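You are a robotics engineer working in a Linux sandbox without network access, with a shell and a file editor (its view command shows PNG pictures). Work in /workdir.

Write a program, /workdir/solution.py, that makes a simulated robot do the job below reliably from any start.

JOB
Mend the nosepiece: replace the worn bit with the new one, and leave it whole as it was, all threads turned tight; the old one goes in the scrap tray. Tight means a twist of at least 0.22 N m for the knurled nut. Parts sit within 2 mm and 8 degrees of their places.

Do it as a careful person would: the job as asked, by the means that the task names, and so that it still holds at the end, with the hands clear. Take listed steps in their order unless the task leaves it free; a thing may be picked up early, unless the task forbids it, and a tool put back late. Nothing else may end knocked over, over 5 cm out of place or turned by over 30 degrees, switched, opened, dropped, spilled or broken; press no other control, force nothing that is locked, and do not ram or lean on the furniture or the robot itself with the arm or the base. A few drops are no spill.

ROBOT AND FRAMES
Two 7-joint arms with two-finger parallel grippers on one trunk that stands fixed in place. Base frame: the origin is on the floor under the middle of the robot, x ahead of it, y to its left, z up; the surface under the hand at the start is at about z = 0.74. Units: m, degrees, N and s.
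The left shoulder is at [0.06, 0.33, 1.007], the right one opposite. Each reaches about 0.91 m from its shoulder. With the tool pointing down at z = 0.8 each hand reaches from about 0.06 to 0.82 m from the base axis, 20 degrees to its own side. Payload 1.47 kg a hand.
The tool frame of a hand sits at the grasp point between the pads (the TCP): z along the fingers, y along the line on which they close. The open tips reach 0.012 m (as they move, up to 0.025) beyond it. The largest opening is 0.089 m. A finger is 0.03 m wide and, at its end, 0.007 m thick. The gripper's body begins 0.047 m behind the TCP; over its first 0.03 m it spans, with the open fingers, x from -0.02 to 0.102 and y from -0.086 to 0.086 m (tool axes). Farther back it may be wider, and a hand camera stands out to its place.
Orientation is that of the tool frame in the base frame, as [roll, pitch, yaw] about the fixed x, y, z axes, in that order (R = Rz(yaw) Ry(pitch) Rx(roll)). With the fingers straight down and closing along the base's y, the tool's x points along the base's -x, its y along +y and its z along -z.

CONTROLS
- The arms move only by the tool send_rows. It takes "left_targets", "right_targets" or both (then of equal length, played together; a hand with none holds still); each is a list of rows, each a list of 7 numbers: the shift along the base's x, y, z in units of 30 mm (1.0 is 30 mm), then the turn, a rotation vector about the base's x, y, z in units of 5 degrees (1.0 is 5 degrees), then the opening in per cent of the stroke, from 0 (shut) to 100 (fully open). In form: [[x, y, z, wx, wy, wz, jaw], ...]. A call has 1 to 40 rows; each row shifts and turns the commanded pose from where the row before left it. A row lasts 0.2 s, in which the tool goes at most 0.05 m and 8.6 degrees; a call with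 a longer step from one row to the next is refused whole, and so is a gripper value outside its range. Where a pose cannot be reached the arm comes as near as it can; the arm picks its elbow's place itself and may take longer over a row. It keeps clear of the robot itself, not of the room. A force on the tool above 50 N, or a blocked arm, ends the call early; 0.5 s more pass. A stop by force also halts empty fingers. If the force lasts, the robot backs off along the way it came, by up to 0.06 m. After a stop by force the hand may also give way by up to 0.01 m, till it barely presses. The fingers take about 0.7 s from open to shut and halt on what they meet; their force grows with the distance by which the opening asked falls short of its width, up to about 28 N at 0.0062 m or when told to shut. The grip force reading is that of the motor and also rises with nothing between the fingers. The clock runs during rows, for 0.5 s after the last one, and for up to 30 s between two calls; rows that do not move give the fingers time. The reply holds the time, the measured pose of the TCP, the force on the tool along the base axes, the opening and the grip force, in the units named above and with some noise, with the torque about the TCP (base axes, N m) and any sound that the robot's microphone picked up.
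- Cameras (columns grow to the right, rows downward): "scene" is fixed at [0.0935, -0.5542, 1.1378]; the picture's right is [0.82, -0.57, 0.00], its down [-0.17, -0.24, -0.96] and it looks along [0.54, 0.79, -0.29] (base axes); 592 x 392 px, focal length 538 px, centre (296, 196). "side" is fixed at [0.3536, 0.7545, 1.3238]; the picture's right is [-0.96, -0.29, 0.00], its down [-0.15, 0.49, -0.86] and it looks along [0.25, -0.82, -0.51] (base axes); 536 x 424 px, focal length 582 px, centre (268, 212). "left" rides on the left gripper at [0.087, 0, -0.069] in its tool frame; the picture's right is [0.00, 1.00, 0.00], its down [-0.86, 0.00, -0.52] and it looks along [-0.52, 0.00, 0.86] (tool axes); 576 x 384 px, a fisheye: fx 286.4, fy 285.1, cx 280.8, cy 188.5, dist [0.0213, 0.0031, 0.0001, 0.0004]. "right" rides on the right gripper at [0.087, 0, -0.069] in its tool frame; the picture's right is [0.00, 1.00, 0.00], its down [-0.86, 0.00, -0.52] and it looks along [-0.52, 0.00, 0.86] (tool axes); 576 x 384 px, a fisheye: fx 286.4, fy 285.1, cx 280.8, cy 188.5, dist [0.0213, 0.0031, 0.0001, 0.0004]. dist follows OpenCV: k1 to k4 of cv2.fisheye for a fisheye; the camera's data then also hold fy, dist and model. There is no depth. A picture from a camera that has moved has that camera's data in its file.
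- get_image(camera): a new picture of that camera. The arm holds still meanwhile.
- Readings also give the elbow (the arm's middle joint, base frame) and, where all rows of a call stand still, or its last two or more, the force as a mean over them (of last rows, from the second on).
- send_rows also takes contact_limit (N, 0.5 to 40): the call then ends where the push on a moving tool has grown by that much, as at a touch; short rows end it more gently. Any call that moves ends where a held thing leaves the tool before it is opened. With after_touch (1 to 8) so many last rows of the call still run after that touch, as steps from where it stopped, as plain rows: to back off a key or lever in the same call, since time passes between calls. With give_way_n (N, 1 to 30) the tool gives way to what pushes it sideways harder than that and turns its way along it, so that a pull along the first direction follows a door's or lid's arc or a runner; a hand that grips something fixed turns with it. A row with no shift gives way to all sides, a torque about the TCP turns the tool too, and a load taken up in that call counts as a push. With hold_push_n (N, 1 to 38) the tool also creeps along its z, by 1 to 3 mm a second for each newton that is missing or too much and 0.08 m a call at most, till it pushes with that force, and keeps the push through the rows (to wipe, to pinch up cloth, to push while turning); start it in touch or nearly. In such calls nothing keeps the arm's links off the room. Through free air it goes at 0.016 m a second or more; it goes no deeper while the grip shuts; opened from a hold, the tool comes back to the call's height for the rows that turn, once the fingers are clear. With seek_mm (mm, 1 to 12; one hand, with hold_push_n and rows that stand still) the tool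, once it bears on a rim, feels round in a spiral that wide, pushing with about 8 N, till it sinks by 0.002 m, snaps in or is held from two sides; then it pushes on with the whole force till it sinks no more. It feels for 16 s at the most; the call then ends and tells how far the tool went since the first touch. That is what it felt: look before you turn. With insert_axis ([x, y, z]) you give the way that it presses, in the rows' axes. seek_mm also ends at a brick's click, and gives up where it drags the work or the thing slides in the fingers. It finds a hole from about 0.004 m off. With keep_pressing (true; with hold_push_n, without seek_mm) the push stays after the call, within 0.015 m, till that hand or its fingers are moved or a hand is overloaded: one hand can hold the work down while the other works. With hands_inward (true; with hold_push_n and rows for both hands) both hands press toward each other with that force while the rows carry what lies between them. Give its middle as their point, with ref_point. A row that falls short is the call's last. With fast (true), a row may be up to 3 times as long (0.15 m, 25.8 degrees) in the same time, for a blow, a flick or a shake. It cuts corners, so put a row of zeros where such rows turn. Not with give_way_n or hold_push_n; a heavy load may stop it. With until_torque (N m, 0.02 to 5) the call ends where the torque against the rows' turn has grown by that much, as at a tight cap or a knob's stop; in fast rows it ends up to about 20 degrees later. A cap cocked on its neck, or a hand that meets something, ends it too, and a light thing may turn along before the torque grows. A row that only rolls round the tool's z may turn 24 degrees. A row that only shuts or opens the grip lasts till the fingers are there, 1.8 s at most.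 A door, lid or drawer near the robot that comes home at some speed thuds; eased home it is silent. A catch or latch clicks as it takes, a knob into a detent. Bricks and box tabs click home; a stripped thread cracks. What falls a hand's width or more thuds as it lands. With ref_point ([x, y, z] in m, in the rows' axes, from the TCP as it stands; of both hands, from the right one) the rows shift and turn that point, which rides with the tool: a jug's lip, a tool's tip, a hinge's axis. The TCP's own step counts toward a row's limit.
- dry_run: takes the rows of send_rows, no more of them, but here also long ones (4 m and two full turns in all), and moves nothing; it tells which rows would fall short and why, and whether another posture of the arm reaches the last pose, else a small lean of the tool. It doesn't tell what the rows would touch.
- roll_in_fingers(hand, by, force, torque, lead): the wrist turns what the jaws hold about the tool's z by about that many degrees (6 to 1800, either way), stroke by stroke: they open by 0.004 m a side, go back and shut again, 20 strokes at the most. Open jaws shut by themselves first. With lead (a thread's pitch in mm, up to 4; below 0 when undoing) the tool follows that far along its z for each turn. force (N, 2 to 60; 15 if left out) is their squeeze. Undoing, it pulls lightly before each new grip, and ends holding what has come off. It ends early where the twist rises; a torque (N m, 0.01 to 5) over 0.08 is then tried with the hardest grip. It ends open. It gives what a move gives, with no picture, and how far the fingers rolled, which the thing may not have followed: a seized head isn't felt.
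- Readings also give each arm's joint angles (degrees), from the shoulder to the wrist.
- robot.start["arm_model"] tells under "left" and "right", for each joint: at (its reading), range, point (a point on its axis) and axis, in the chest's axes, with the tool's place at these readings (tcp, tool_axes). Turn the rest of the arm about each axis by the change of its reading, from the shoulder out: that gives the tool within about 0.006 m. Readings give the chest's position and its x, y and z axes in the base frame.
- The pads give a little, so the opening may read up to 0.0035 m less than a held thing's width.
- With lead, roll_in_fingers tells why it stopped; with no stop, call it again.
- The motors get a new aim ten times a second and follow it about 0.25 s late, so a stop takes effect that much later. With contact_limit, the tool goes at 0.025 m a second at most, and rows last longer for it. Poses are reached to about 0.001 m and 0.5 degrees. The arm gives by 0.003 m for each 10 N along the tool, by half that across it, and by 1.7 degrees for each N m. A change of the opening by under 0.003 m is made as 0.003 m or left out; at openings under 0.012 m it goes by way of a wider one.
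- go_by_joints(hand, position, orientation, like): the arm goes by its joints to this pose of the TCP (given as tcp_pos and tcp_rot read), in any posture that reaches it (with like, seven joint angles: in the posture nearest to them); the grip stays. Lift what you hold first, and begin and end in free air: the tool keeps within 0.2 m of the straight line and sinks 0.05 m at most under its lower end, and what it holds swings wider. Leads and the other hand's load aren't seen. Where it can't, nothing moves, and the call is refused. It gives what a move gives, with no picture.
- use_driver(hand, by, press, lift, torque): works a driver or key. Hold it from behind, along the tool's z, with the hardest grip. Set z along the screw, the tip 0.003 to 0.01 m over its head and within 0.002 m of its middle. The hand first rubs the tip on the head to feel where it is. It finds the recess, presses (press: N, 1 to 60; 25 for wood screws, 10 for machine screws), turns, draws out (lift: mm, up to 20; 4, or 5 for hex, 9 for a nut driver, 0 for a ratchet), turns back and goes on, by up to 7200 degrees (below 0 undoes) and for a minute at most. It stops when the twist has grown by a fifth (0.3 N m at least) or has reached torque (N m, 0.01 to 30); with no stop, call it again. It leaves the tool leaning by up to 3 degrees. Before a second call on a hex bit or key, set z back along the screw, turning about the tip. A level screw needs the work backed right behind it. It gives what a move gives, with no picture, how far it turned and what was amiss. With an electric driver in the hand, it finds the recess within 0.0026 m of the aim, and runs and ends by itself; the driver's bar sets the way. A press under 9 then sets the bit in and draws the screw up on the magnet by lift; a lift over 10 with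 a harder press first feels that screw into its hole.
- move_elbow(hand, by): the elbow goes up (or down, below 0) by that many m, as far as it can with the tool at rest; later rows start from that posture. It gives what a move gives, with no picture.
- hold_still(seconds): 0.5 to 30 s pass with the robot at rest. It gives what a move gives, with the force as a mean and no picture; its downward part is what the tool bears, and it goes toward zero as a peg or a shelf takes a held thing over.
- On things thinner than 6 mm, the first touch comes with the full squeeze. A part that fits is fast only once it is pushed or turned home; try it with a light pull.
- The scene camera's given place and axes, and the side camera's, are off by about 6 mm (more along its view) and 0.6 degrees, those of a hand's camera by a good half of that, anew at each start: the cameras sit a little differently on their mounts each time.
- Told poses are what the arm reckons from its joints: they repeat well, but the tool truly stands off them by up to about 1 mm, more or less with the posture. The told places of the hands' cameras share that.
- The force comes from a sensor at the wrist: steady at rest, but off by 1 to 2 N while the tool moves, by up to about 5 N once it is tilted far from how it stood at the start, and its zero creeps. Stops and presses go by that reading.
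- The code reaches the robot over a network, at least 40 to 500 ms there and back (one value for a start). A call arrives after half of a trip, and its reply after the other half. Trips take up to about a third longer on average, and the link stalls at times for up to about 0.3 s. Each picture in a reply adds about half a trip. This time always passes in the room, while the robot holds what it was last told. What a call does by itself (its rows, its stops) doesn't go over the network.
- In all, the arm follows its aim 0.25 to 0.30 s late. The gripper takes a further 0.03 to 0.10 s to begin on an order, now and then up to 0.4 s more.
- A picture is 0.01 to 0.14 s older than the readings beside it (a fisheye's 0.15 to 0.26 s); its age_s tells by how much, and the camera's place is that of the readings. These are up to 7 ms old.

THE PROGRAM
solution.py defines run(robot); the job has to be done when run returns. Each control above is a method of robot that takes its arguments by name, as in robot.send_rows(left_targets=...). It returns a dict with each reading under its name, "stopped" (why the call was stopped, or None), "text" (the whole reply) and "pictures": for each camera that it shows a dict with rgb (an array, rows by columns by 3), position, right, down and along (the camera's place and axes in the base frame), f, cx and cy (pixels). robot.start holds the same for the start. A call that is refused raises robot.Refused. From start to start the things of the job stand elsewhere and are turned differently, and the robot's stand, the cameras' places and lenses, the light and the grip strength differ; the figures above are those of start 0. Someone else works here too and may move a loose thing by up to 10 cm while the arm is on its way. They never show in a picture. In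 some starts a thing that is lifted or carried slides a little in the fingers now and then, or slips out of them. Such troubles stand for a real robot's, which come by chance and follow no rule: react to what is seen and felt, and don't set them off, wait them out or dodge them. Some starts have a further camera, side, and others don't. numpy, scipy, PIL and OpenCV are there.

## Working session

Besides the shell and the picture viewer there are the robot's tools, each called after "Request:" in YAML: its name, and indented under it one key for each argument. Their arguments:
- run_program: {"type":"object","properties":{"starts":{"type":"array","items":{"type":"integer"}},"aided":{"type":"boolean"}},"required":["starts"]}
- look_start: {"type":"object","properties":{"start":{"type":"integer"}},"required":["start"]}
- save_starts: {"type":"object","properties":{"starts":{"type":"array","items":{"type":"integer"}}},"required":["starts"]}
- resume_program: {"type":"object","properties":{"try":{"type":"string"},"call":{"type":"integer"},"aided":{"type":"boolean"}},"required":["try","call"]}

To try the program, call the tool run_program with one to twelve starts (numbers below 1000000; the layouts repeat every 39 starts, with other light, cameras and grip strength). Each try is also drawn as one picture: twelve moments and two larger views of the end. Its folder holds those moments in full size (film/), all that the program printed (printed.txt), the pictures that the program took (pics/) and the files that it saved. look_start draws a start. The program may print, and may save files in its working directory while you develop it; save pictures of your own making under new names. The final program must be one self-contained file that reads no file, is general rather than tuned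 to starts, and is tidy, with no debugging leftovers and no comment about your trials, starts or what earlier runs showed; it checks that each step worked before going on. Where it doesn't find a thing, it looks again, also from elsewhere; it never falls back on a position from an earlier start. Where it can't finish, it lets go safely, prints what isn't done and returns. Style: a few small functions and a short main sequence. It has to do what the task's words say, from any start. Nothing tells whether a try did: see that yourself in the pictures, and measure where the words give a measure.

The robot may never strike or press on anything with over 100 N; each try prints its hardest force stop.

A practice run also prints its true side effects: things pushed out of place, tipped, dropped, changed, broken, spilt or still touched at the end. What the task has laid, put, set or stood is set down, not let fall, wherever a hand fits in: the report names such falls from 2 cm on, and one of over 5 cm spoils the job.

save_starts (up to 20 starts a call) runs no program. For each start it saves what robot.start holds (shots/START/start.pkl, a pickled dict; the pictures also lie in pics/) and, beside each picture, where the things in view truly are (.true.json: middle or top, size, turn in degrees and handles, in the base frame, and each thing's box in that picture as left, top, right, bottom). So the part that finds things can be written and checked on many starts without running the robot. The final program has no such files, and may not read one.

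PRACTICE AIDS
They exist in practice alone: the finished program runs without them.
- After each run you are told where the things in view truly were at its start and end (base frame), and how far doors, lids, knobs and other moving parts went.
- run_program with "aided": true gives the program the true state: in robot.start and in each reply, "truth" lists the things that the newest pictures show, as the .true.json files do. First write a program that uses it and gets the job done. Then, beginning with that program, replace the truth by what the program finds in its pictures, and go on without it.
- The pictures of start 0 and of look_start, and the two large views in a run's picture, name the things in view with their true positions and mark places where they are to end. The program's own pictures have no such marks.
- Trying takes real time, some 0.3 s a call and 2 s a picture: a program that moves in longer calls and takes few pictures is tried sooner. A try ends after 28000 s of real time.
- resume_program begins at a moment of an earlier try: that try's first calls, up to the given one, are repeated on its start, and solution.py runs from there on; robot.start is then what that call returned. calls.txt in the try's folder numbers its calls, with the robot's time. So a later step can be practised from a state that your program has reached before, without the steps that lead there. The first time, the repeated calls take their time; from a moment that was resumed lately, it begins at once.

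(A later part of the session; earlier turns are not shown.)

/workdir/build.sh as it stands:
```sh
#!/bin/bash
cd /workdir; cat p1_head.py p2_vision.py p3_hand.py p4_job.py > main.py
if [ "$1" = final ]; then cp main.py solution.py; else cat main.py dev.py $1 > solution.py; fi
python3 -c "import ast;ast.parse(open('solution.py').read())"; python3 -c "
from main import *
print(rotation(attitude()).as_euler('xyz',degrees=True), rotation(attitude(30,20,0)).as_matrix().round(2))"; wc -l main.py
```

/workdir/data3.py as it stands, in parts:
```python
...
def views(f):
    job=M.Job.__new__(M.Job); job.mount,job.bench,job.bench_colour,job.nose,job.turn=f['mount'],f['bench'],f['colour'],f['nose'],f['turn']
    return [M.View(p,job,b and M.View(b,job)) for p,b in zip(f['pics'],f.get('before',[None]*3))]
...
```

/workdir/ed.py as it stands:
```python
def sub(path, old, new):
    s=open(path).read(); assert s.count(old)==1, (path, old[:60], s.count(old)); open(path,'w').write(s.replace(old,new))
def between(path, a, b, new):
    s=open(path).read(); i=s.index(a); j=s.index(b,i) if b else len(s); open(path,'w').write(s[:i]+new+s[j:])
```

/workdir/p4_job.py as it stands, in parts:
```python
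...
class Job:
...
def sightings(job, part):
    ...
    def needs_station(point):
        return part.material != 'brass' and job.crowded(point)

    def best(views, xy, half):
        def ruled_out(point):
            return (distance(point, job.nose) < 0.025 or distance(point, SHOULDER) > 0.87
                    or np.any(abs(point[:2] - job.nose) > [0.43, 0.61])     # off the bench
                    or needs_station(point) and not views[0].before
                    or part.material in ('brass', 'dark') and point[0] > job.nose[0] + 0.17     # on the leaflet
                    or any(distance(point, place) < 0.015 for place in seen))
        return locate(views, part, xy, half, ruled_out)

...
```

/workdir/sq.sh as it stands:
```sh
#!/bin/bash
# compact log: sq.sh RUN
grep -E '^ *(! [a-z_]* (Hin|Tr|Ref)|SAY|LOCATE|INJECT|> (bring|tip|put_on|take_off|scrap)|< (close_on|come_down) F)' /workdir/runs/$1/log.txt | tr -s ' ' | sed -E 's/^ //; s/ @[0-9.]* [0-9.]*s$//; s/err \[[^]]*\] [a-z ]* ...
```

Request:
run_program:
  starts: [119,126,127,128,129,130,131,132]
  aided: true

```text
start 119: the program ran to its end; ended at 4913 s after 2823 calls; force stops 0; side effects: none; picture: runs/041_start119/film.png
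truly, at the start (base frame, m): new bit middle [0.667, 0.014, 0.789], turned -97.0 degrees; guide tube middle [0.633, 0.155, 0.835], turned -90.0 degrees; knurled nut middle [0.633, 0.155, 0.814], turned -90.0 degrees; jaw head middle [0.641, 0.155, 0.872], turned -90.0 degrees; scrap tray top [0.543, -0.045, 0.744], turned -90.0 degrees; scrap tray middle [0.543, -0.045, 0.754], turned -90.0 degrees; kitting board middle [0.664, -0.011, 0.749], turned -97.0 degrees
truly, at the end (base frame, m): new bit middle [0.725, 0.181, 0.744], turned 178.0 degrees; return spring middle [0.504, 0.155, 0.751], turned -90.0 degrees; guide tube middle [0.504, 0.295, 0.767], turned -71.0 degrees; knurled nut middle [0.503, 0.225, 0.749], turned -87.0 degrees; jaw head middle [0.511, 0.368, 0.761], turned -68.0 degrees; worn bit middle [0.542, -0.043, 0.748], turned 30.0 degrees; scrap tray top [0.543, -0.045, 0.744], turned -90.0 degrees; kitting board middle [0.633, 0.345, 0.748], turned -90.0 degrees; scrap tray middle [0.543, -0.045, 0.754], turned -90.0 degrees; kitting board middle [0.664, -0.011, 0.749], turned -97.0 degrees; leaflet middle [0.831, 0.107, 0.873], turned -90.0 degrees
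Trying again: the new bit slipped.
Trying again: the new bit slipped.
Trying again: the new bit slipped.
Stopped: the new bit could not be picked up. Not done: put on the new bit; put on the return spring; put on the guide tube; put on the knurled nut; tighten the nut; put on the jaw head.

start 126: the program ran to its end; ended at 1496 s after 742 calls; force stops 0; side effects: none; picture: runs/041_start126/film.png
truly, at the start (base frame, m): new bit middle [0.683, -0.049, 0.789], turned -92.0 degrees; guide tube middle [0.633, 0.105, 0.835], turned -90.0 degrees; knurled nut middle [0.633, 0.105, 0.814], turned -90.0 degrees; jaw head middle [0.641, 0.105, 0.872], turned -90.0 degrees; scrap tray top [0.543, -0.095, 0.744], turned -90.0 degrees; scrap tray middle [0.543, -0.095, 0.754], turned -90.0 degrees; kitting board middle [0.683, -0.074, 0.749], turned -92.0 degrees; kitting board middle [0.633, 0.295, 0.748], turned -90.0 degrees
truly, at the end (base frame, m): new bit middle [0.633, 0.105, 0.837], turned -102.0 degrees; guide tube middle [0.633, 0.105, 0.835], turned -132.0 degrees; knurled nut middle [0.518, 0.247, 0.749], turned -102.0 degrees; jaw head middle [0.511, 0.317, 0.761], turned -75.0 degrees; worn bit middle [0.539, -0.093, 0.748], turned 31.0 degrees; scrap tray top [0.543, -0.095, 0.744], turned -90.0 degrees; kitting board middle [0.633, 0.295, 0.748], turned -90.0 degrees; scrap tray middle [0.543, -0.095, 0.754], turned -90.0 degrees; leaflet middle [0.878, 0.194, 0.873], turned -96.0 degrees
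Trying again: the new bit slipped.
Trying again: the new bit slipped.
Trying again: the return spring slipped.
Trying again: the guide tube slipped.
Stopped: the knurled nut was not found. Not done: put on the knurled nut; tighten the nut; put on the jaw head.

start 127: the program ran to its end; ended at 1989 s after 1022 calls; force stops 0; side effects: none; picture: runs/041_start127/film.png
truly, at the start (base frame, m): new bit middle [0.72, 0.086, 0.789], turned -68.0 degrees; guide tube middle [0.683, 0.205, 0.835], turned -90.0 degrees; knurled nut middle [0.683, 0.205, 0.814], turned -90.0 degrees; jaw head middle [0.691, 0.205, 0.872], turned -90.0 degrees; scrap tray top [0.593, 0.005, 0.744], turned -90.0 degrees; scrap tray middle [0.593, 0.005, 0.754], turned -90.0 degrees
truly, at the end (base frame, m): new bit middle [0.683, 0.205, 0.837], turned 104.0 degrees; guide tube middle [0.683, 0.205, 0.835], turned -119.0 degrees; knurled nut middle [0.683, 0.205, 0.814], turned -180.0 degrees; jaw head middle [0.691, 0.205, 0.871], turned -91.0 degrees; worn bit middle [0.59, 0.008, 0.748], turned 31.0 degrees; scrap tray top [0.593, 0.003, 0.744], turned -90.0 degrees; kitting board middle [0.683, 0.395, 0.748], turned -90.0 degrees; scrap tray middle [0.593, 0.003, 0.754], turned -90.0 degrees; kitting board middle [0.729, 0.063, 0.749], turned -68.0 degrees
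Trying again: the guide tube slipped.
Trying again: the worn bit slipped.
Trying again: the new bit slipped.
Trying again: the return spring slipped.
Trying again: the guide tube slipped.
Trying again: the knurled nut slipped.
Trying again: the knurled nut slipped.
Trying again: the knurled nut slipped.
Trying again: the knurled nut slipped.
The nut is tightened with 0.42 N m.
Trying again: the jaw head slipped.
Trying again: the jaw head slipped.
The nosepiece is mended and the worn bit lies in the scrap tray.

start 128: the program ran to its end; ended at 1699 s after 871 calls; force stops 0; side effects: none; picture: runs/041_start128/film.png
truly, at the start (base frame, m): new bit middle [0.676, 0.002, 0.789], turned -72.0 degrees; guide tube middle [0.633, 0.155, 0.835], turned -90.0 degrees; knurled nut middle [0.633, 0.155, 0.814], turned -90.0 degrees; jaw head middle [0.641, 0.155, 0.872], turned -90.0 degrees; scrap tray top [0.543, -0.045, 0.744], turned -90.0 degrees; scrap tray middle [0.543, -0.045, 0.754], turned -90.0 degrees; kitting board middle [0.633, 0.345, 0.748], turned -90.0 degrees; kitting board middle [0.684, -0.021, 0.749], turned -72.0 degrees
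truly, at the end (base frame, m): new bit middle [0.633, 0.155, 0.837], turned -38.0 degrees; guide tube middle [0.633, 0.155, 0.835], turned -128.0 degrees; knurled nut middle [0.633, 0.155, 0.814], turned -140.0 degrees; jaw head middle [0.641, 0.155, 0.871], turned -92.0 degrees; worn bit middle [0.54, -0.042, 0.748], turned 30.0 degrees; scrap tray top [0.543, -0.045, 0.744], turned -90.0 degrees; kitting board middle [0.633, 0.345, 0.748], turned -90.0 degrees; scrap tray middle [0.543, -0.045, 0.754], turned -90.0 degrees; leaflet middle [0.824, 0.288, 0.873], turned -88.0 degrees; kitting board middle [0.684, -0.021, 0.749], turned -72.0 degrees
Trying again: the new bit slipped.
Trying again: the return spring slipped.
Trying again: the guide tube slipped.
Trying again: the knurled nut slipped.
The nut is tightened with 0.48 N m.
Trying again: the jaw head slipped.
Trying again: the jaw head slipped.
Trying again: the jaw head slipped.
The nosepiece is mended and the worn bit lies in the scrap tray.

start 129: the program ran to its end; ended at 1919 s after 943 calls; force stops 0; side effects: none; picture: runs/041_start129/film.png
truly, at the start (base frame, m): new bit middle [0.733, -0.065, 0.789], turned -91.0 degrees; guide tube middle [0.683, 0.105, 0.835], turned -90.0 degrees; knurled nut middle [0.683, 0.105, 0.814], turned -90.0 degrees; jaw head middle [0.691, 0.105, 0.872], turned -90.0 degrees; scrap tray top [0.593, -0.095, 0.744], turned -90.0 degrees; scrap tray middle [0.593, -0.095, 0.754], turned -90.0 degrees; kitting board middle [0.683, 0.295, 0.748], turned -90.0 degrees; kitting board middle [0.732, -0.09, 0.749], turned -91.0 degrees
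truly, at the end (base frame, m): new bit middle [0.683, 0.105, 0.837], turned 60.0 degrees; guide tube middle [0.683, 0.105, 0.835], turned 127.0 degrees; knurled nut middle [0.683, 0.105, 0.814], turned -120.0 degrees; jaw head middle [0.691, 0.105, 0.871], turned -89.0 degrees; worn bit middle [0.591, -0.093, 0.748], turned 30.0 degrees; scrap tray top [0.593, -0.095, 0.744], turned -90.0 degrees; kitting board middle [0.683, 0.295, 0.748], turned -90.0 degrees; scrap tray middle [0.593, -0.095, 0.754], turned -90.0 degrees
Trying again: the new bit slipped.
Trying again: the return spring slipped.
Trying again: the guide tube slipped.
Trying again: the knurled nut slipped.
The nut is tightened with 0.37 N m.
Trying again: the jaw head slipped.
The nosepiece is mended and the worn bit lies in the scrap tray.

start 130: the program ran to its end; ended at 1598 s after 763 calls; force stops 0; side effects: none; picture: runs/041_start130/film.png
truly, at the start (base frame, m): new bit middle [0.681, -0.046, 0.789], turned -68.0 degrees; guide tube middle [0.633, 0.055, 0.835], turned -90.0 degrees; knurled nut middle [0.633, 0.055, 0.814], turned -90.0 degrees; jaw head middle [0.641, 0.055, 0.872], turned -90.0 degrees; scrap tray top [0.543, -0.145, 0.744], turned -90.0 degrees; scrap tray middle [0.543, -0.145, 0.754], turned -90.0 degrees
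truly, at the end (base frame, m): new bit middle [0.633, 0.055, 0.837], turned 65.0 degrees; guide tube middle [0.633, 0.055, 0.835], turned -121.0 degrees; knurled nut middle [0.633, 0.055, 0.814], turned -146.0 degrees; jaw head middle [0.641, 0.055, 0.872], turned -92.0 degrees; worn bit middle [0.542, -0.141, 0.748], turned 30.0 degrees; scrap tray top [0.543, -0.145, 0.744], turned -90.0 degrees; kitting board middle [0.633, 0.245, 0.748], turned -90.0 degrees
Trying again: the new bit slipped.
Trying again: the return spring slipped.
Trying again: the guide tube slipped.
Trying again: the knurled nut slipped.
The nut is tightened with 0.37 N m.
Trying again: the jaw head slipped.
The nosepiece is mended and the worn bit lies in the scrap tray.

start 131: the program ran to its end; ended at 1815 s after 816 calls; force stops 0; side effects: none; picture: runs/041_start131/film.png
truly, at the start (base frame, m): new bit middle [0.657, -0.139, 0.789], turned -81.0 degrees; guide tube middle [0.633, 0.005, 0.835], turned -90.0 degrees; knurled nut middle [0.633, 0.005, 0.814], turned -90.0 degrees; jaw head middle [0.641, 0.005, 0.872], turned -90.0 degrees; scrap tray top [0.543, -0.195, 0.744], turned -90.0 degrees; scrap tray middle [0.543, -0.195, 0.754], turned -90.0 degrees; kitting board middle [0.661, -0.163, 0.749], turned -81.0 degrees
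truly, at the end (base frame, m): new bit middle [0.633, 0.005, 0.837], turned -6.0 degrees; guide tube middle [0.633, 0.005, 0.835], turned -113.0 degrees; knurled nut middle [0.633, 0.005, 0.814], turned -148.0 degrees; jaw head middle [0.641, 0.004, 0.871], turned -94.0 degrees; worn bit middle [0.542, -0.193, 0.748], turned 30.0 degrees; scrap tray top [0.543, -0.195, 0.744], turned -90.0 degrees; kitting board middle [0.633, 0.195, 0.748], turned -90.0 degrees
Trying again: the new bit slipped.
Trying again: the return spring slipped.
Trying again: the guide tube slipped.
Trying again: the knurled nut slipped.
The nut is tightened with 0.37 N m.
Trying again: the jaw head slipped.
The nosepiece is mended and the worn bit lies in the scrap tray.

start 132: the program ran to its end; ended at 1802 s after 949 calls; force stops 0; side effects: none; picture: runs/041_start132/film.png
truly, at the start (base frame, m): new bit middle [0.677, -0.105, 0.789], turned -100.0 degrees; guide tube middle [0.633, 0.055, 0.835], turned -90.0 degrees; knurled nut middle [0.633, 0.055, 0.814], turned -90.0 degrees; jaw head middle [0.641, 0.055, 0.872], turned -90.0 degrees; scrap tray top [0.543, -0.145, 0.744], turned -90.0 degrees; kitting board middle [0.633, 0.245, 0.748], turned -90.0 degrees; scrap tray middle [0.543, -0.145, 0.754], turned -90.0 degrees
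truly, at the end (base frame, m): new bit middle [0.633, 0.055, 0.837], turned -53.0 degrees; guide tube middle [0.633, 0.055, 0.835], turned 165.0 degrees; knurled nut middle [0.633, 0.055, 0.814], turned -107.0 degrees; jaw head middle [0.641, 0.055, 0.871], turned -93.0 degrees; worn bit middle [0.541, -0.142, 0.748], turned 30.0 degrees; scrap tray top [0.543, -0.145, 0.744], turned -90.0 degrees; kitting board middle [0.633, 0.246, 0.748], turned -90.0 degrees
Trying again: the knurled nut slipped.
Trying again: the return spring slipped.
Trying again: the new bit slipped.
Trying again: the new bit slipped.
Trying again: the return spring slipped.
Trying again: the return spring slipped.
Trying again: the return spring slipped.
Trying again: the guide tube slipped.
Trying again: the knurled nut slipped.
Trying again: the knurled nut slipped.
The nut is tightened with 0.37 N m.
Trying again: the jaw head slipped.
The nosepiece is mended and the worn bit lies in the scrap tray.
```

```bash
cd /workdir; ./sq.sh 041_start126 | awk '/put_on knurled/{f=1} f' | cut -c1-140 | head -40; grep "knurled nut \[" runs/041_start126/log.txt | head -3 | cut -c1-200;  grep -n "set_down" runs/041_start126/log.txt
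```

```text
41	> put_on knurled nut
42	> put_on guide tube
43	L knurled nut 0.04 - m 0.88 [0.5027 0.1749 0.7511] [20. 0. 0.] T[0.503, 0.175, 0.749] y-81.0 t0
44	< close_on False 
45	L knurled nut 0.04 - None T[0.518, 0.247, 0.749] y-102.0 t0
46	L knurled nut 0.2 - None T[0.518, 0.247, 0.749] y-102.0 t0
47	L knurled nut 0.2 - None T[0.518, 0.247, 0.749] y-102.0 t0
48	L knurled nut 0.04 - None T[0.518, 0.247, 0.749] y-102.0 t0
49	L knurled nut 0.2 - m 0.77 [0.5169 0.2437 0.7526] [249. 82. 0.] T[0.518, 0.247, 0.749] y-102.0 t0
50	L knurled nut 0.04 - None T[0.518, 0.247, 0.749] y-102.0 t0
51	L knurled nut 0.2 - None T[0.518, 0.247, 0.749] y-102.0 t0
52	L knurled nut 0.2 S m 0.12 [ 0.6842 -0.109 0.7526] [216. 92. 0.] T[0.518, 0.247, 0.749] y-102.0 t0
53	L knurled nut 0.2 S m 0.11 [ 0.6612 -0.0351 0.7541] [172. 84. 0.] T[0.518, 0.247, 0.749] y-102.0 t0
54	L knurled nut 0.2 - None T[0.518, 0.247, 0.749] y-102.0 t0
55	L knurled nut 0.2 - None T[0.518, 0.247, 0.749] y-102.0 t0
56	L knurled nut 0.2 S m 0.10 [0.8765 0.1281 0.7601] [425. 96. 0.] T[0.518, 0.247, 0.749] y-102.0 t0
57	L knurled nut 0.2 S m 0.05 [0.8422 0.1392 0.756 ] [250. 90. 0.] T[0.518, 0.247, 0.749] y-102.0 t0
58	L knurled nut 0.2 - None T[0.518, 0.247, 0.749] y-102.0 t0
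59	L knurled nut 0.2 - None T[0.518, 0.247, 0.749] y-102.0 t0
60	L knurled nut 0.2 - None T[0.518, 0.247, 0.749] y-102.0 t0
61	L knurled nut 0.2 - None T[0.518, 0.247, 0.749] y-102.0 t0
62	L knurled nut 0.2 S m 0.10 [ 0.6803 -0.0338 0.7526] [202. 99. 0.] T[0.518, 0.247, 0.749] y-102.0 t0
63	L knurled nut 0.2 S m 0.10 [ 0.543 -0.0995 0.7526] [237. 90. 0.] T[0.518, 0.247, 0.749] y-102.0 t0
64	L knurled nut 0.2 - None T[0.518, 0.247, 0.749] y-102.0 t0
65	L knurled nut 0.2 - None T[0.518, 0.247, 0.749] y-102.0 t0
66	L knurled nut 0.2 - None T[0.518, 0.247, 0.749] y-102.0 t0
67	L knurled nut 0.2 - None T[0.518, 0.247, 0.749] y-102.0 t0
68	L knurled nut 0.2 - None T[0.518, 0.247, 0.749] y-102.0 t0
69	L knurled nut 0.2 - None T[0.518, 0.247, 0.749] y-102.0 t0
70	L knurled nut 0.2 - m 0.12 [0.8621 0.5827 0.7579] [162. 124. 0.] T[0.518, 0.247, 0.749] y-102.0 t0
71	L knurled nut 0.2 - m 0.11 [0.8618 0.6164 0.7548] [209. 124. 0.] T[0.518, 0.247, 0.749] y-102.0 t0
72	L knurled nut 0.2 - None T[0.518, 0.247, 0.749] y-102.0 t0
73	L knurled nut 0.2 - None T[0.518, 0.247, 0.749] y-102.0 t0
74	L knurled nut 0.2 - None T[0.518, 0.247, 0.749] y-102.0 t0
75	L knurled nut 0.2 - None T[0.518, 0.247, 0.749] y-102.0 t0
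76	L knurled nut 0.2 - None T[0.518, 0.247, 0.749] y-102.0 t0
77	L knurled nut 0.2 - None T[0.518, 0.247, 0.749] y-102.0 t0
78	SAY Stopped: the knurled nut was not found. Not done: put on the knurled nut; tighten the nut; put on the jaw head.
LOCATE knurled nut 0.04 - m 0.88 [0.5027 0.1749 0.7511] [20.  0.  0.] err [-0.3 -0.1  2.1] knurled nut [0.503, 0.175, 0.749] y-81.0 t0 @1280.3 0.4s
LOCATE knurled nut 0.04 - None err None knurled nut [0.518, 0.247, 0.749] y-102.0 t0 @1306.7 0.1s
LOCATE knurled nut 0.2 - None err None knurled nut [0.518, 0.247, 0.749] y-102.0 t0 @1306.7 0.2s
72:   > set_down [0.5024 0.3148]
131:   > set_down [0.5024 0.1748]
170:   > set_down [0.5024 0.2448]
197:   > set_down [0.5024 0.1048]
226:   > set_down [ 0.5365 -0.0864]
345:   > set_down [0.4474 0.0748]
523:         > set_down [0.5024 0.1048]
558:       > set_down [0.3826 0.0847 0.8685]
689:         > set_down [0.5024 0.2448]
```

```bash
cd /workdir; n=$(grep -n "INJECT new bit" runs/041_start119/log.txt | head -1 | cut -d: -f1); awk -v n=$n 'NR>n' runs/041_start119/log.txt | grep -E "> come_down|< come_down|< close_on|contact_limit=3|Hindered|LOCATE.*m 0.[4-9]|SAY|op 0.0[01][0-9]* 2" | head -60 | tr -s ' ' | cut -c1-150
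```

```text
SAY Trying again: the new bit slipped.
LOCATE new bit 0.04 - m 0.71 [0.6991 0.1015 0.7764] [20. 0. 0.] err [ 0.1 -0.5 -4.6] new bit [0.699, 0.102, 0.781] y-70.0 t0 @482.7 0.5s
 > come_down [0.6935 0.1035 0.7998] [160.3281 28.2491 -10.099 ] 0.022
 #253 498.2 40r contact_limit=3 [0.6933, 0.1038, 0.7993] [160.2 28.1 -10.3] F [0.4, -0.1, 0.1] Tz -0.07 op 0.0224 0.1 J 32 38 -11 
 < come_down True 
 #254 499.7 1r [0.6932, 0.1038, 0.7993] [160.2 28.1 -10.3] F [0.3, -0.3, -0.1] Tz -0.06 op 0.006 27.0 J 32 38 -11 
 < close_on True 
SAY Trying again: the new bit slipped.
LOCATE new bit 0.04 - m 0.66 [0.6773 0.1151 0.7559] [172. 72. 0.] err [1.3 0.1 0.9] new bit [0.676, 0.115, 0.755] y-58.0 t72 @531.9 0.5s
 > come_down [0.707 0.1108 0.7644] [171.7315 0. -0. ] 0.022832885283134288 0.008941342652556805
 #276 546.5 40r contact_limit=3 [0.7076, 0.1105, 0.8125] [171.7 0.4 -0.1] F [-0.5, -0.2, 0.9] Tz -0.03 op 0.0224 0.1 J 32 55 -24 ["stopped in row 39 (
 < come_down False 
 > come_down [0.7013 0.1045 0.7644] [111.7315 0. -0. ] 0.04628739229633018 0.009906328657877772
 #281 562.4 40r contact_limit=3 [0.7005, 0.1039, 0.8001] [111.8 -0.2 0.1] F [0.5, -0.5, 0.1] Tz -0.01 op 0.0464 0.1 J 28 54 -14 
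 #282 564.8 11r contact_limit=3 [0.7003, 0.1037, 0.7792] [111.8 -0.3 0.1] F [-0.7, -0.5, -0.1] Tz -0.02 op 0.0464 0.1 J 28 55 -14 ["stopped in row 8 (
 < come_down False 
 > come_down [0.707 0.1108 0.7644] [171.7315 0. -0. ] 0.022832885283134288 0.009941342652556804
 #287 580.8 40r contact_limit=3 [0.7074, 0.1108, 0.8122] [171.6 0.4 0.2] F [0.2, -0.1, 0.4] Tz -0.02 op 0.0224 0.1 J 31 54 -22 ["stopped in row 39 (le
 < come_down False 
 > come_down [0.6775 0.1152 0.7731] [141.7315 0. -0. ] 0.03209092577348557 0.01155324407028113
 #292 596.2 40r contact_limit=3 [0.6772, 0.1148, 0.7987] [141.9 -0.2 -0.1] F [0.7, 0.0, 0.0] Tz 0.0 op 0.0324 0.0 J 30 48 -16 
 #293 598.6 8r contact_limit=3 [0.677, 0.115, 0.7745] [141.9 -0.3 -0. ] F [0.6, 0.1, 0.9] Tz -0.01 op 0.0324 0.1 J 30 50 -16 ["stopped in row 8 (left 
 < come_down True 
 #295 601.1 1r [0.6783, 0.1106, 0.7808] [142.1 0.5 -0.5] F [1.3, -4.6, 4.5] Tz 0.32 op 0.0084 28.0 J 30 49 -16 
 < close_on True 
SAY Trying again: the new bit slipped.
LOCATE new bit 0.04 - m 0.66 [0.6771 0.1136 0.7551] [172. 69. 0.] err [ 1.1 -0.4 -0.9] new bit [0.676, 0.114, 0.756] y-97.0 t72 @632.5 0.5s
 > come_down [0.7068 0.1096 0.7644] [172.3071 0. -0. ] 0.022832885283134326 0.006698064154259496
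 #317 647.1 40r contact_limit=3 [0.707, 0.109, 0.8104] [172.5 0.7 0.2] F [0.4, 0.0, 0.2] Tz 0.0 op 0.0232 0.1 J 33 55 -25 ["stopped in row 40 (left ha
 < come_down False 
 > come_down [0.7008 0.1032 0.7644] [112.3071 0. -0. ] 0.0457223752061654 0.007753263533721076
 #322 663.1 40r contact_limit=3 [0.7006, 0.1033, 0.7994] [112.4 -0.1 0.2] F [0.5, -0.2, 0.1] Tz 0.0 op 0.0452 0.2 J 28 54 -15 
 #323 665.4 11r contact_limit=3 [0.701, 0.1033, 0.7779] [112.3 -0.1 0.2] F [-0.8, -0.6, -0.2] Tz -0.02 op 0.0448 0.1 J 28 56 -15 ["stopped in row 8 (l
 < come_down False 
 > come_down [0.7068 0.1096 0.7644] [172.3071 0. -0. ] 0.022832885283134326 0.007698064154259497
 #328 681.3 40r contact_limit=3 [0.707, 0.1097, 0.8124] [172.1 0.1 0.1] F [-0.3, 0.0, 0.5] Tz 0.01 op 0.0232 0.1 J 31 55 -22 ["stopped in row 39 (left
 < come_down False 
 > come_down [0.6799 0.1158 0.7644] [127.3071 0. -0. ] 0.04991073781038906 0.01912922492452873
 #333 696.8 40r contact_limit=3 [0.6798, 0.1161, 0.7992] [127.4 -0.5 -0.2] F [0.4, -0.3, -0.1] Tz 0.0 op 0.05 0.1 J 29 48 -15 
 #334 699.4 11r contact_limit=3 [0.6799, 0.116, 0.7724] [127.3 -0.4 -0.3] F [0.7, 0.2, 0.5] Tz -0.02 op 0.0504 0.1 J 28 50 -14 ["stopped in row 9 (lef
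 < come_down True 
 < close_on False 
LOCATE new bit 0.04 - m 0.64 [0.6842 0.1223 0.7521] [173. 75. 0.] err [ 2.2 0.3 -0.9] new bit [0.682, 0.122, 0.753] y-126.0 t75 @717.1 0.6s
 > come_down [0.7275 0.1236 0.7644] [22.8459 0. -0. ] 0.025718910078466786 0.008861547905488373
 #350 735.8 40r contact_limit=3 [0.727, 0.1233, 0.8063] [22.7 0.9 -0.3] F [-0.5, 0.0, 0.3] Tz -0.02 op 0.0256 0.1 J 16 57 1 ["stopped in row 40 (left 
 < come_down False 
 > come_down [0.6693 0.1241 0.775 ] [-7.1541 0. -0. ] 0.017908846518073267 0.010254336970040408
 #355 751.2 40r contact_limit=3 [0.6694, 0.1244, 0.8033] [-7.1 -0.2 -0.2] F [0.3, -0.5, -0.3] Tz -0.01 op 0.0176 0.1 J 13 44 6 
 #356 752.9 8r contact_limit=3 [0.6694, 0.1244, 0.7953] [-7.1 -0.2 -0.2] F [0.2, -0.2, 0.7] Tz 0.0 op 0.0176 0.1 J 13 45 6 ["stopped in row 4 (left ha
 < come_down False 
 > come_down [0.6991 0.1204 0.7644] [172.8459 0. -0. ] 0.022832885283134305 0.01059371021155103
 #361 771.9 40r contact_limit=3 [0.699, 0.1196, 0.7999] [172.6 0.1 -0.2] F [0.5, -0.1, 0.1] Tz -0.02 op 0.0228 0.1 J 30 52 -19 
 #362 773.3 10r contact_limit=3 [0.6997, 0.1199, 0.7987] [172.7 0.5 -0.2] F [-0.1, -0.6, 0.2] Tz 0.0 op 0.0228 0.1 J 30 52 -19 ["stopped in row 3 (lef
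 < come_down False 
 > come_down [0.6479 0.1374 0.7821] [292.8459 0. -0. ] 0.02756459940345779 0.008955072600123622
 #367 789.4 40r contact_limit=3 [0.6485, 0.1367, 0.8388] [292.8 0.1 -0.3] F [0.4, -0.3, 1.0] Tz -0.02 op 0.0276 0.4 J 47 43 -39 ["stopped in row 32 (l
 < come_down False 
 > come_down [0.7194 0.1068 0.7644] [112.8459 0. -0. ] 0.030913912755004023 0.009931781096902955
 #372 807.8 40r contact_limit=3 [0.7192, 0.1073, 0.8034] [113. 0.5 -0.3] F [0.2, -0.4, 0.0] Tz -0.01 op 0.0308 0.0 J 23 57 -9 
 #373 809.2 11r contact_limit=3 [0.7192, 0.1074, 0.801] [113. 0.5 -0.3] F [0.5, -0.2, 0.0] Tz 0.0 op 0.0308 0.0 J 23 57 -9 ["stopped in row 3 (left ha
```

```bash
cd /workdir; python3 - <<'E'
from ed import *
sub('p4_job.py',"""    def best(views, xy, half):
        def ruled_out(point):""","""    def best(views, xy, half):
        trusted = views[0].before or half < 0.05 and not needs_station(xy)

        def ruled_out(point):""")
sub('p4_job.py',"or needs_station(point) and not views[0].before","or needs_station(point) and not trusted")
E
./build.sh; grep -h "SAY Trying" runs/038*/log.txt | sort | uniq -c
```

```text
[1.80000000e+02 1.27222187e-14 1.80000000e+02] [[-0.81 -0.47  0.34]
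 [-0.5   0.87  0.  ]
 [-0.3  -0.17 -0.94]]
1227 main.py
      1 SAY Trying again: the jaw head slipped.
      2 SAY Trying again: the knurled nut slipped.
```

Request:
run_program:
  starts: [126,133,134,135,136,156,157,158,159,160,161,162]
  aided: true

```text
start 126: the program ran to its end; ended at 956 s after 471 calls; force stops 0; side effects: none; picture: runs/042_start126/film.png
truly, at the start (base frame, m): new bit middle [0.683, -0.049, 0.789], turned -92.0 degrees; guide tube middle [0.633, 0.105, 0.835], turned -90.0 degrees; knurled nut middle [0.633, 0.105, 0.814], turned -90.0 degrees; jaw head middle [0.641, 0.105, 0.872], turned -90.0 degrees; scrap tray top [0.543, -0.095, 0.744], turned -90.0 degrees; scrap tray middle [0.543, -0.095, 0.754], turned -90.0 degrees; kitting board middle [0.683, -0.074, 0.749], turned -92.0 degrees; kitting board middle [0.633, 0.295, 0.748], turned -90.0 degrees
truly, at the end (base frame, m): new bit middle [0.633, 0.105, 0.837], turned -83.0 degrees; guide tube middle [0.633, 0.105, 0.835], turned -104.0 degrees; knurled nut middle [0.633, 0.105, 0.814], turned -118.0 degrees; jaw head middle [0.641, 0.105, 0.871], turned -92.0 degrees; worn bit middle [0.541, -0.092, 0.748], turned 30.0 degrees; scrap tray top [0.543, -0.095, 0.744], turned -90.0 degrees; kitting board middle [0.633, 0.295, 0.748], turned -90.0 degrees; scrap tray middle [0.543, -0.095, 0.754], turned -90.0 degrees; leaflet middle [0.878, 0.194, 0.873], turned -96.0 degrees
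Trying again: the knurled nut slipped.
The nut is tightened with 0.43 N m.
The nosepiece is mended and the worn bit lies in the scrap tray.

start 133: the program ran to its end; ended at 899 s after 422 calls; force stops 0; side effects: none; picture: runs/042_start133/film.png
truly, at the start (base frame, m): new bit middle [0.676, -0.078, 0.789], turned -95.0 degrees; guide tube middle [0.633, 0.055, 0.835], turned -90.0 degrees; knurled nut middle [0.633, 0.055, 0.814], turned -90.0 degrees; jaw head middle [0.641, 0.055, 0.872], turned -90.0 degrees; scrap tray top [0.543, -0.145, 0.744], turned -90.0 degrees; kitting board middle [0.633, 0.245, 0.748], turned -90.0 degrees; scrap tray middle [0.543, -0.145, 0.754], turned -90.0 degrees
truly, at the end (base frame, m): new bit middle [0.633, 0.055, 0.837], turned -87.0 degrees; guide tube middle [0.633, 0.055, 0.835], turned -110.0 degrees; knurled nut middle [0.633, 0.055, 0.814], turned -121.0 degrees; jaw head middle [0.641, 0.055, 0.871], turned -89.0 degrees; worn bit middle [0.542, -0.142, 0.748], turned 30.0 degrees; scrap tray top [0.543, -0.145, 0.744], turned -90.0 degrees; kitting board middle [0.633, 0.245, 0.748], turned -90.0 degrees
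The nut is tightened with 0.38 N m.
The nosepiece is mended and the worn bit lies in the scrap tray.

start 134: the program ran to its end; ended at 965 s after 464 calls; force stops 0; side effects: none; picture: runs/042_start134/film.png
truly, at the start (base frame, m): new bit middle [0.653, -0.102, 0.789], turned -76.0 degrees; guide tube middle [0.633, 0.055, 0.835], turned -90.0 degrees; knurled nut middle [0.633, 0.055, 0.814], turned -90.0 degrees; jaw head middle [0.641, 0.055, 0.872], turned -90.0 degrees; scrap tray top [0.543, -0.145, 0.744], turned -90.0 degrees; scrap tray middle [0.543, -0.145, 0.754], turned -90.0 degrees; kitting board middle [0.633, 0.245, 0.748], turned -90.0 degrees; kitting board middle [0.659, -0.126, 0.749], turned -76.0 degrees
truly, at the end (base frame, m): new bit middle [0.633, 0.055, 0.837], turned -66.0 degrees; guide tube middle [0.633, 0.055, 0.835], turned -129.0 degrees; knurled nut middle [0.633, 0.055, 0.814], turned -126.0 degrees; jaw head middle [0.641, 0.055, 0.871], turned -89.0 degrees; worn bit middle [0.541, -0.144, 0.748], turned 30.0 degrees; scrap tray top [0.543, -0.145, 0.744], turned -90.0 degrees; kitting board middle [0.633, 0.245, 0.748], turned -90.0 degrees; leaflet middle [0.84, 0.154, 0.873], turned -86.0 degrees
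Trying again: the return spring slipped.
The nut is tightened with 0.42 N m.
The nosepiece is mended and the worn bit lies in the scrap tray.

start 135: the program ran to its end; ended at 1051 s after 515 calls; force stops 0; side effects: none; picture: runs/042_start135/film.png
truly, at the start (base frame, m): new bit middle [0.746, -0.026, 0.789], turned -94.0 degrees; guide tube middle [0.633, 0.055, 0.835], turned -90.0 degrees; knurled nut middle [0.633, 0.055, 0.814], turned -90.0 degrees; jaw head middle [0.641, 0.055, 0.872], turned -90.0 degrees; scrap tray top [0.543, -0.145, 0.744], turned -90.0 degrees; scrap tray middle [0.543, -0.145, 0.754], turned -90.0 degrees
truly, at the end (base frame, m): new bit middle [0.633, 0.055, 0.837], turned -90.0 degrees; guide tube middle [0.633, 0.054, 0.835], turned -107.0 degrees; knurled nut middle [0.633, 0.055, 0.814], turned -120.0 degrees; jaw head middle [0.641, 0.054, 0.871], turned -91.0 degrees; worn bit middle [0.543, -0.143, 0.748], turned 30.0 degrees; scrap tray top [0.543, -0.145, 0.744], turned -90.0 degrees; kitting board middle [0.633, 0.245, 0.748], turned -90.0 degrees
The nut is tightened with 0.36 N m.
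The nosepiece is mended and the worn bit lies in the scrap tray.

start 136: the program ran to its end; ended at 820 s after 424 calls; force stops 0; side effects: none; picture: runs/042_start136/film.png
truly, at the start (base frame, m): new bit middle [0.684, -0.103, 0.789], turned -114.0 degrees; guide tube middle [0.633, 0.055, 0.835], turned -90.0 degrees; knurled nut middle [0.633, 0.055, 0.814], turned -90.0 degrees; jaw head middle [0.641, 0.055, 0.872], turned -90.0 degrees; scrap tray top [0.543, -0.145, 0.744], turned -90.0 degrees; kitting board middle [0.633, 0.245, 0.748], turned -90.0 degrees; scrap tray middle [0.543, -0.145, 0.754], turned -90.0 degrees
truly, at the end (base frame, m): new bit middle [0.633, 0.055, 0.837], turned -105.0 degrees; guide tube middle [0.633, 0.055, 0.835], turned -108.0 degrees; knurled nut middle [0.633, 0.055, 0.814], turned -119.0 degrees; jaw head middle [0.641, 0.055, 0.872], turned -92.0 degrees; worn bit middle [0.543, -0.141, 0.748], turned 30.0 degrees; scrap tray top [0.543, -0.145, 0.744], turned -90.0 degrees; kitting board middle [0.633, 0.245, 0.748], turned -90.0 degrees
The nut is tightened with 0.37 N m.
The nosepiece is mended and the worn bit lies in the scrap tray.

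start 156: the program ran to its end; ended at 839 s after 442 calls; force stops 0; side effects: none; picture: runs/042_start156/film.png
truly, at the start (base frame, m): new bit middle [0.672, -0.038, 0.789], turned -97.0 degrees; guide tube middle [0.633, 0.105, 0.835], turned -90.0 degrees; knurled nut middle [0.633, 0.105, 0.814], turned -90.0 degrees; jaw head middle [0.641, 0.105, 0.872], turned -90.0 degrees; scrap tray top [0.543, -0.095, 0.744], turned -90.0 degrees; scrap tray middle [0.543, -0.095, 0.754], turned -90.0 degrees; kitting board middle [0.669, -0.063, 0.749], turned -97.0 degrees
truly, at the end (base frame, m): new bit middle [0.633, 0.105, 0.837], turned -87.0 degrees; guide tube middle [0.633, 0.105, 0.835], turned -105.0 degrees; knurled nut middle [0.633, 0.105, 0.814], turned -118.0 degrees; jaw head middle [0.641, 0.105, 0.871], turned -90.0 degrees; worn bit middle [0.541, -0.093, 0.748], turned 30.0 degrees; scrap tray top [0.543, -0.095, 0.744], turned -90.0 degrees; kitting board middle [0.633, 0.295, 0.748], turned -90.0 degrees; leaflet middle [0.841, 0.182, 0.873], turned -85.0 degrees; scrap tray middle [0.543, -0.095, 0.754], turned -90.0 degrees; kitting board middle [0.67, -0.062, 0.749], turned -97.0 degrees
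The nut is tightened with 0.39 N m.
The nosepiece is mended and the worn bit lies in the scrap tray.

start 157: the program ran to its end; ended at 919 s after 446 calls; force stops 0; side effects: none; picture: runs/042_start157/film.png
truly, at the start (base frame, m): new bit middle [0.671, -0.155, 0.789], turned -91.0 degrees; guide tube middle [0.633, 0.005, 0.835], turned -90.0 degrees; knurled nut middle [0.633, 0.005, 0.814], turned -90.0 degrees; jaw head middle [0.641, 0.005, 0.872], turned -90.0 degrees; scrap tray top [0.543, -0.195, 0.744], turned -90.0 degrees; scrap tray middle [0.543, -0.195, 0.754], turned -90.0 degrees; kitting board middle [0.67, -0.18, 0.749], turned -91.0 degrees
truly, at the end (base frame, m): new bit middle [0.633, 0.005, 0.837], turned -82.0 degrees; guide tube middle [0.633, 0.005, 0.835], turned -126.0 degrees; knurled nut middle [0.633, 0.005, 0.814], turned -122.0 degrees; jaw head middle [0.641, 0.005, 0.872], turned -91.0 degrees; worn bit middle [0.544, -0.191, 0.748], turned 27.0 degrees; scrap tray top [0.543, -0.195, 0.744], turned -90.0 degrees; kitting board middle [0.633, 0.195, 0.748], turned -90.0 degrees
Trying again: the guide tube slipped.
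The nut is tightened with 0.40 N m.
The nosepiece is mended and the worn bit lies in the scrap tray.

start 158: the program ran to its end; ended at 823 s after 435 calls; force stops 0; side effects: none; picture: runs/042_start158/film.png
truly, at the start (base frame, m): new bit middle [0.667, 0.014, 0.789], turned -97.0 degrees; guide tube middle [0.633, 0.155, 0.835], turned -90.0 degrees; knurled nut middle [0.633, 0.155, 0.814], turned -90.0 degrees; jaw head middle [0.641, 0.155, 0.872], turned -90.0 degrees; scrap tray top [0.543, -0.045, 0.744], turned -90.0 degrees; scrap tray middle [0.543, -0.045, 0.754], turned -90.0 degrees
truly, at the end (base frame, m): new bit middle [0.633, 0.155, 0.837], turned -86.0 degrees; guide tube middle [0.633, 0.155, 0.835], turned -137.0 degrees; knurled nut middle [0.633, 0.155, 0.814], turned -111.0 degrees; jaw head middle [0.641, 0.155, 0.872], turned -92.0 degrees; worn bit middle [0.543, -0.044, 0.748], turned 29.0 degrees; scrap tray top [0.543, -0.045, 0.744], turned -90.0 degrees; kitting board middle [0.633, 0.345, 0.748], turned -90.0 degrees; scrap tray middle [0.543, -0.045, 0.754], turned -90.0 degrees; kitting board middle [0.664, -0.011, 0.749], turned -97.0 degrees; leaflet middle [0.823, 0.107, 0.873], turned -89.0 degrees
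Trying again: the guide tube slipped.
The nut is tightened with 0.38 N m.
The nosepiece is mended and the worn bit lies in the scrap tray.

start 159: the program ran to its end; ended at 864 s after 435 calls; force stops 0; side effects: none; picture: runs/042_start159/film.png
truly, at the start (base frame, m): new bit middle [0.757, 0.037, 0.789], turned -80.0 degrees; guide tube middle [0.633, 0.055, 0.835], turned -90.0 degrees; knurled nut middle [0.633, 0.055, 0.814], turned -90.0 degrees; jaw head middle [0.641, 0.055, 0.872], turned -90.0 degrees; scrap tray top [0.543, -0.145, 0.744], turned -90.0 degrees; scrap tray middle [0.543, -0.145, 0.754], turned -90.0 degrees
truly, at the end (base frame, m): new bit middle [0.633, 0.055, 0.837], turned -84.0 degrees; guide tube middle [0.633, 0.054, 0.835], turned -111.0 degrees; knurled nut middle [0.633, 0.055, 0.814], turned 64.0 degrees; jaw head middle [0.641, 0.054, 0.872], turned -93.0 degrees; worn bit middle [0.543, -0.143, 0.748], turned 30.0 degrees; scrap tray top [0.543, -0.145, 0.744], turned -90.0 degrees; kitting board middle [0.633, 0.245, 0.748], turned -90.0 degrees; kitting board middle [0.761, 0.013, 0.749], turned -80.0 degrees
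The nut is tightened with 0.41 N m.
The nosepiece is mended and the worn bit lies in the scrap tray.

start 160: the program ran to its end; ended at 870 s after 436 calls; force stops 0; side effects: none; picture: runs/042_start160/film.png
truly, at the start (base frame, m): new bit middle [0.666, -0.096, 0.789], turned -66.0 degrees; guide tube middle [0.633, 0.055, 0.835], turned -90.0 degrees; knurled nut middle [0.633, 0.055, 0.814], turned -90.0 degrees; jaw head middle [0.641, 0.055, 0.872], turned -90.0 degrees; scrap tray top [0.543, -0.145, 0.744], turned -90.0 degrees; kitting board middle [0.633, 0.245, 0.748], turned -90.0 degrees; scrap tray middle [0.543, -0.145, 0.754], turned -90.0 degrees
truly, at the end (base frame, m): new bit middle [0.633, 0.055, 0.837], turned -56.0 degrees; guide tube middle [0.633, 0.055, 0.835], turned -109.0 degrees; knurled nut middle [0.633, 0.055, 0.814], turned 59.0 degrees; jaw head middle [0.641, 0.055, 0.872], turned -94.0 degrees; worn bit middle [0.543, -0.143, 0.748], turned 30.0 degrees; scrap tray top [0.543, -0.145, 0.744], turned -90.0 degrees; kitting board middle [0.633, 0.245, 0.748], turned -90.0 degrees
The nut is tightened with 0.36 N m.
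The nosepiece is mended and the worn bit lies in the scrap tray.

start 161: the program ran to its end; ended at 701 s after 337 calls; force stops 5, the hardest at 50 N; side effects: none; picture: runs/042_start161/film.png
truly, at the start (base frame, m): new bit middle [0.691, -0.021, 0.789], turned -91.0 degrees; guide tube middle [0.683, 0.105, 0.835], turned -90.0 degrees; knurled nut middle [0.683, 0.105, 0.814], turned -90.0 degrees; jaw head middle [0.691, 0.105, 0.872], turned -90.0 degrees; scrap tray top [0.593, -0.095, 0.744], turned -90.0 degrees; scrap tray middle [0.593, -0.095, 0.754], turned -90.0 degrees; kitting board middle [0.691, -0.046, 0.749], turned -91.0 degrees
truly, at the end (base frame, m): new bit middle [0.691, -0.021, 0.789], turned -91.0 degrees; guide tube middle [0.683, 0.105, 0.835], turned -89.0 degrees; knurled nut middle [0.683, 0.105, 0.814], turned -89.0 degrees; jaw head middle [0.561, 0.316, 0.761], turned -75.0 degrees; worn bit middle [0.683, 0.105, 0.837], turned -89.0 degrees; scrap tray top [0.593, -0.095, 0.744], turned -90.0 degrees; kitting board middle [0.691, -0.046, 0.749], turned -91.0 degrees; leaflet middle [0.893, 0.207, 0.873], turned -84.0 degrees; kitting board middle [0.683, 0.295, 0.748], turned -90.0 degrees; scrap tray middle [0.593, -0.095, 0.754], turned -90.0 degrees
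Trying again: the guide tube slipped.
Trying again: the guide tube slipped.
Trying again: the guide tube slipped.
Trying again: the guide tube slipped.
Trying again: the guide tube slipped.
Trying again: the guide tube slipped.
Trying again: the guide tube slipped.
Trying again: the guide tube slipped.
Trying again: the guide tube slipped.
Trying again: the guide tube slipped.
Trying again: the guide tube slipped.
Trying again: the guide tube slipped.
Trying again: the guide tube slipped.
Trying again: the guide tube slipped.
Trying again: the guide tube slipped.
Trying again: the guide tube slipped.
Trying again: the guide tube slipped.
Trying again: the guide tube slipped.
Trying again: the guide tube slipped.
Trying again: the guide tube slipped.
Stopped: the guide tube could not be put in its place. Not done: take off the guide tube; take off the return spring; lay the worn bit in the scrap tray; put on the new bit; put on the return spring; put on the guide tube; put on the knurled nut; tighten the nut; put on the jaw head.
While withdrawing: the guide tube slipped
While withdrawing: the guide tube slipped

start 162: the program ran to its end; ended at 843 s after 415 calls; force stops 0; side effects: none; picture: runs/042_start162/film.png
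truly, at the start (base frame, m): new bit middle [0.646, 0.041, 0.789], turned -80.0 degrees; guide tube middle [0.633, 0.155, 0.835], turned -90.0 degrees; knurled nut middle [0.633, 0.155, 0.814], turned -90.0 degrees; jaw head middle [0.641, 0.155, 0.872], turned -90.0 degrees; scrap tray top [0.543, -0.045, 0.744], turned -90.0 degrees; scrap tray middle [0.543, -0.045, 0.754], turned -90.0 degrees; kitting board middle [0.651, 0.016, 0.749], turned -80.0 degrees; kitting board middle [0.633, 0.345, 0.748], turned -90.0 degrees
truly, at the end (base frame, m): new bit middle [0.633, 0.155, 0.837], turned -70.0 degrees; guide tube middle [0.633, 0.155, 0.835], turned -97.0 degrees; knurled nut middle [0.633, 0.155, 0.814], turned -118.0 degrees; jaw head middle [0.64, 0.155, 0.872], turned -92.0 degrees; worn bit middle [0.542, -0.044, 0.748], turned 30.0 degrees; scrap tray top [0.543, -0.045, 0.744], turned -90.0 degrees; kitting board middle [0.633, 0.345, 0.748], turned -90.0 degrees; scrap tray middle [0.543, -0.045, 0.754], turned -90.0 degrees; kitting board middle [0.651, 0.016, 0.749], turned -80.0 degrees
The nut is tightened with 0.36 N m.
The nosepiece is mended and the worn bit lies in the scrap tray.
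```

```bash
cd /workdir; grep -n "SURVEY" runs/042_start161/log.txt | cut -c1-250; grep -n -B1 -A6 "> feel_top" runs/042_start161/log.txt | grep -E "feel_top|contact" | head -12 | cut -c1-200; awk '/take_off guide/{f=1} f{print; n++} n>26{exit}' runs/042_start161/log.txt | cut -c1-250
```

```text
40:SURVEY [0.6828 0.1041] 0.12365328912982271 0.7392 [ 0.001   0.0022 -0.0019 -0.0015  0.002   0.0009] 0.0 [155. 146. 125.] guide tube [0.683, 0.105, 0.835] y-90.0 t0 @51.2
13:   > feel_top jaw head
16-     #17 23.0 25r contact_limit=2.5 [0.6838, 0.1037, 0.9172] [-0.1  0.2 -0. ] F [0.0, -0.1, 1.0] Tz -0.01 op 0.0 22.3 J 17 42 4 ["stopped in row 17 (left hand): the force on the tool changed by as 
18-   < feel_top 0.8922 
42:   > feel_top jaw head
45-     #49 63.7 17r contact_limit=2.5 [0.6828, 0.1039, 0.9171] [-0.  -0.1  0.1] F [-0.1, -0.1, 1.0] Tz 0.0 op 0.0 22.6 J 15 42 7 ["stopped in row 17 (left hand): the force on the tool changed by as m
47-   < feel_top 0.8921 
79:   > feel_top knurled nut
82-     #78 116.7 39r contact_limit=2.5 [0.6826, 0.1038, 0.8474] [ 0.1 -0.3  0.1] F [0.7, -0.1, 1.8] Tz -0.01 op 0.03 0.1 J 14 45 8 
84-   < feel_top None 
86:   > feel_top guide tube
90-     #83 128.2 28r contact_limit=2.5 [0.6826, 0.1042, 0.8866] [ 0.1 -0.1  0.1] F [-0.2, 0.1, 1.1] Tz -0.01 op 0.0092 0.3 J 13 43 10 ["stopped in row 28 (left hand): the force on the tool changed by
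92-   < feel_top 0.8616 
 > take_off guide tube
   > feel_top guide tube
     #80 119.9 6r  [0.6819, 0.1035, 0.9593] [ 0.  -0.1 -0. ] F [0.1, -0.1, 0.0] Tz -0.01 op 0.0521 0.0 J 14 42 9 
     #81 121.3 1r  [0.6828, 0.1042, 0.9599] [0.1 0.  0. ] F [0.4, 0.1, 0.3] Tz -0.01 op 0.0092 0.0 J 14 42 9 
     #82 122.1 1r  [0.6828, 0.1042, 0.96] [0.1 0.  0. ] F [0.4, -0.2, 0.4] Tz 0.0 op 0.0092 0.0 J 14 42 9 
     #83 128.2 28r contact_limit=2.5 [0.6826, 0.1042, 0.8866] [ 0.1 -0.1  0.1] F [-0.2, 0.1, 1.1] Tz -0.01 op 0.0092 0.3 J 13 43 10 ["stopped in row 28 (left hand): the force on the tool changed by as much as was asked; the commanded pose now lies on
     #84 129.5 3r  [0.683, 0.1043, 0.8905] [ 0.1 -0.1 -0. ] F [-0.2, -0.1, 0.0] Tz -0.01 op 0.0344 0.0 J 13 43 10 
   < feel_top 0.8616 
   > come_down [0.6828 0.1041 0.8506] [0. 0. 0.] 0.0347
     #85 130.3 1r  [0.6828, 0.1043, 0.8908] [ 0.1 -0.1  0.1] F [0.0, 0.1, 0.5] Tz -0.01 op 0.0344 0.1 J 13 43 10 
     #86 132.9 10r contact_limit=3 [0.6825, 0.1041, 0.8507] [ 0.1 -0.1  0.1] F [0.0, 0.1, 0.5] Tz 0.0 op 0.0344 0.1 J 13 45 10 
   < come_down True 
   > close_on guide tube 0.0187 0.0217
     #87 134.1 1r  [0.6821, 0.1045, 0.8503] [ 0.1  0.1 -0.3] F [-0.8, 1.0, 0.4] Tz 0.0 op 0.0189 28.5 J 13 45 10 
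   < close_on True 
   > draw_tube
     #88 139.6 24r  [0.6836, 0.1046, 0.8768] [179.9   0.    0.1] F [1.6, 0.9, -8.8] Tz -0.07 op 0.0128 28.1 J 32 45 -20 
     !  draw_tube Slipped('the guide tube slipped')
SAY Trying again: the guide tube slipped.
   #89 140.4 1r  [0.6836, 0.1046, 0.8768] [179.9   0.    0.1] F [2.6, 1.1, -9.0] Tz -0.01 op 0.0128 27.9 J 32 45 -20 
   #90 141.6 17r contact_limit=2.5 [0.6836, 0.1046, 0.8768] [179.9   0.    0.1] F [-0.9, 1.4, -1.9] Tz 0.02 op 0.0128 27.8 J 32 45 -20 ["stopped in row 3 (left hand): the force on the tool changed by as much as was asked; the commanded pose now lies 
   #91 142.6 1r  [0.6828, 0.1037, 0.8769] [179.9   0.    0.1] F [0.3, -0.1, 0.4] Tz -0.01 op 0.0292 0.1 J 32 45 -20 
   #92 144.2 5r  [0.6827, 0.1042, 0.9592] [179.9   0.    0.1] F [0.1, 0.1, 0.4] Tz 0.0 op 0.0292 0.0 J 31 43 -20 
   #93 148.3 joints [0.52, 0.0996, 1.0193] [ 0.  -0.   0.1] F [0.3, -0.1, 0.4] Tz -0.01 op 0.0292 0.0 J 22 7 4 
[22.2, 7.2, 4.8, 99.7, -0.7, 73.3, -152.9]
   > feel_top guide tube
     #94 150.9 6r  [0.6829, 0.1042, 0.96] [ 0.1  0.  -0.1] F [0.3, 0.1, 0.4] Tz 0.0 op 0.0084 0.1 J 19 42 1 
```

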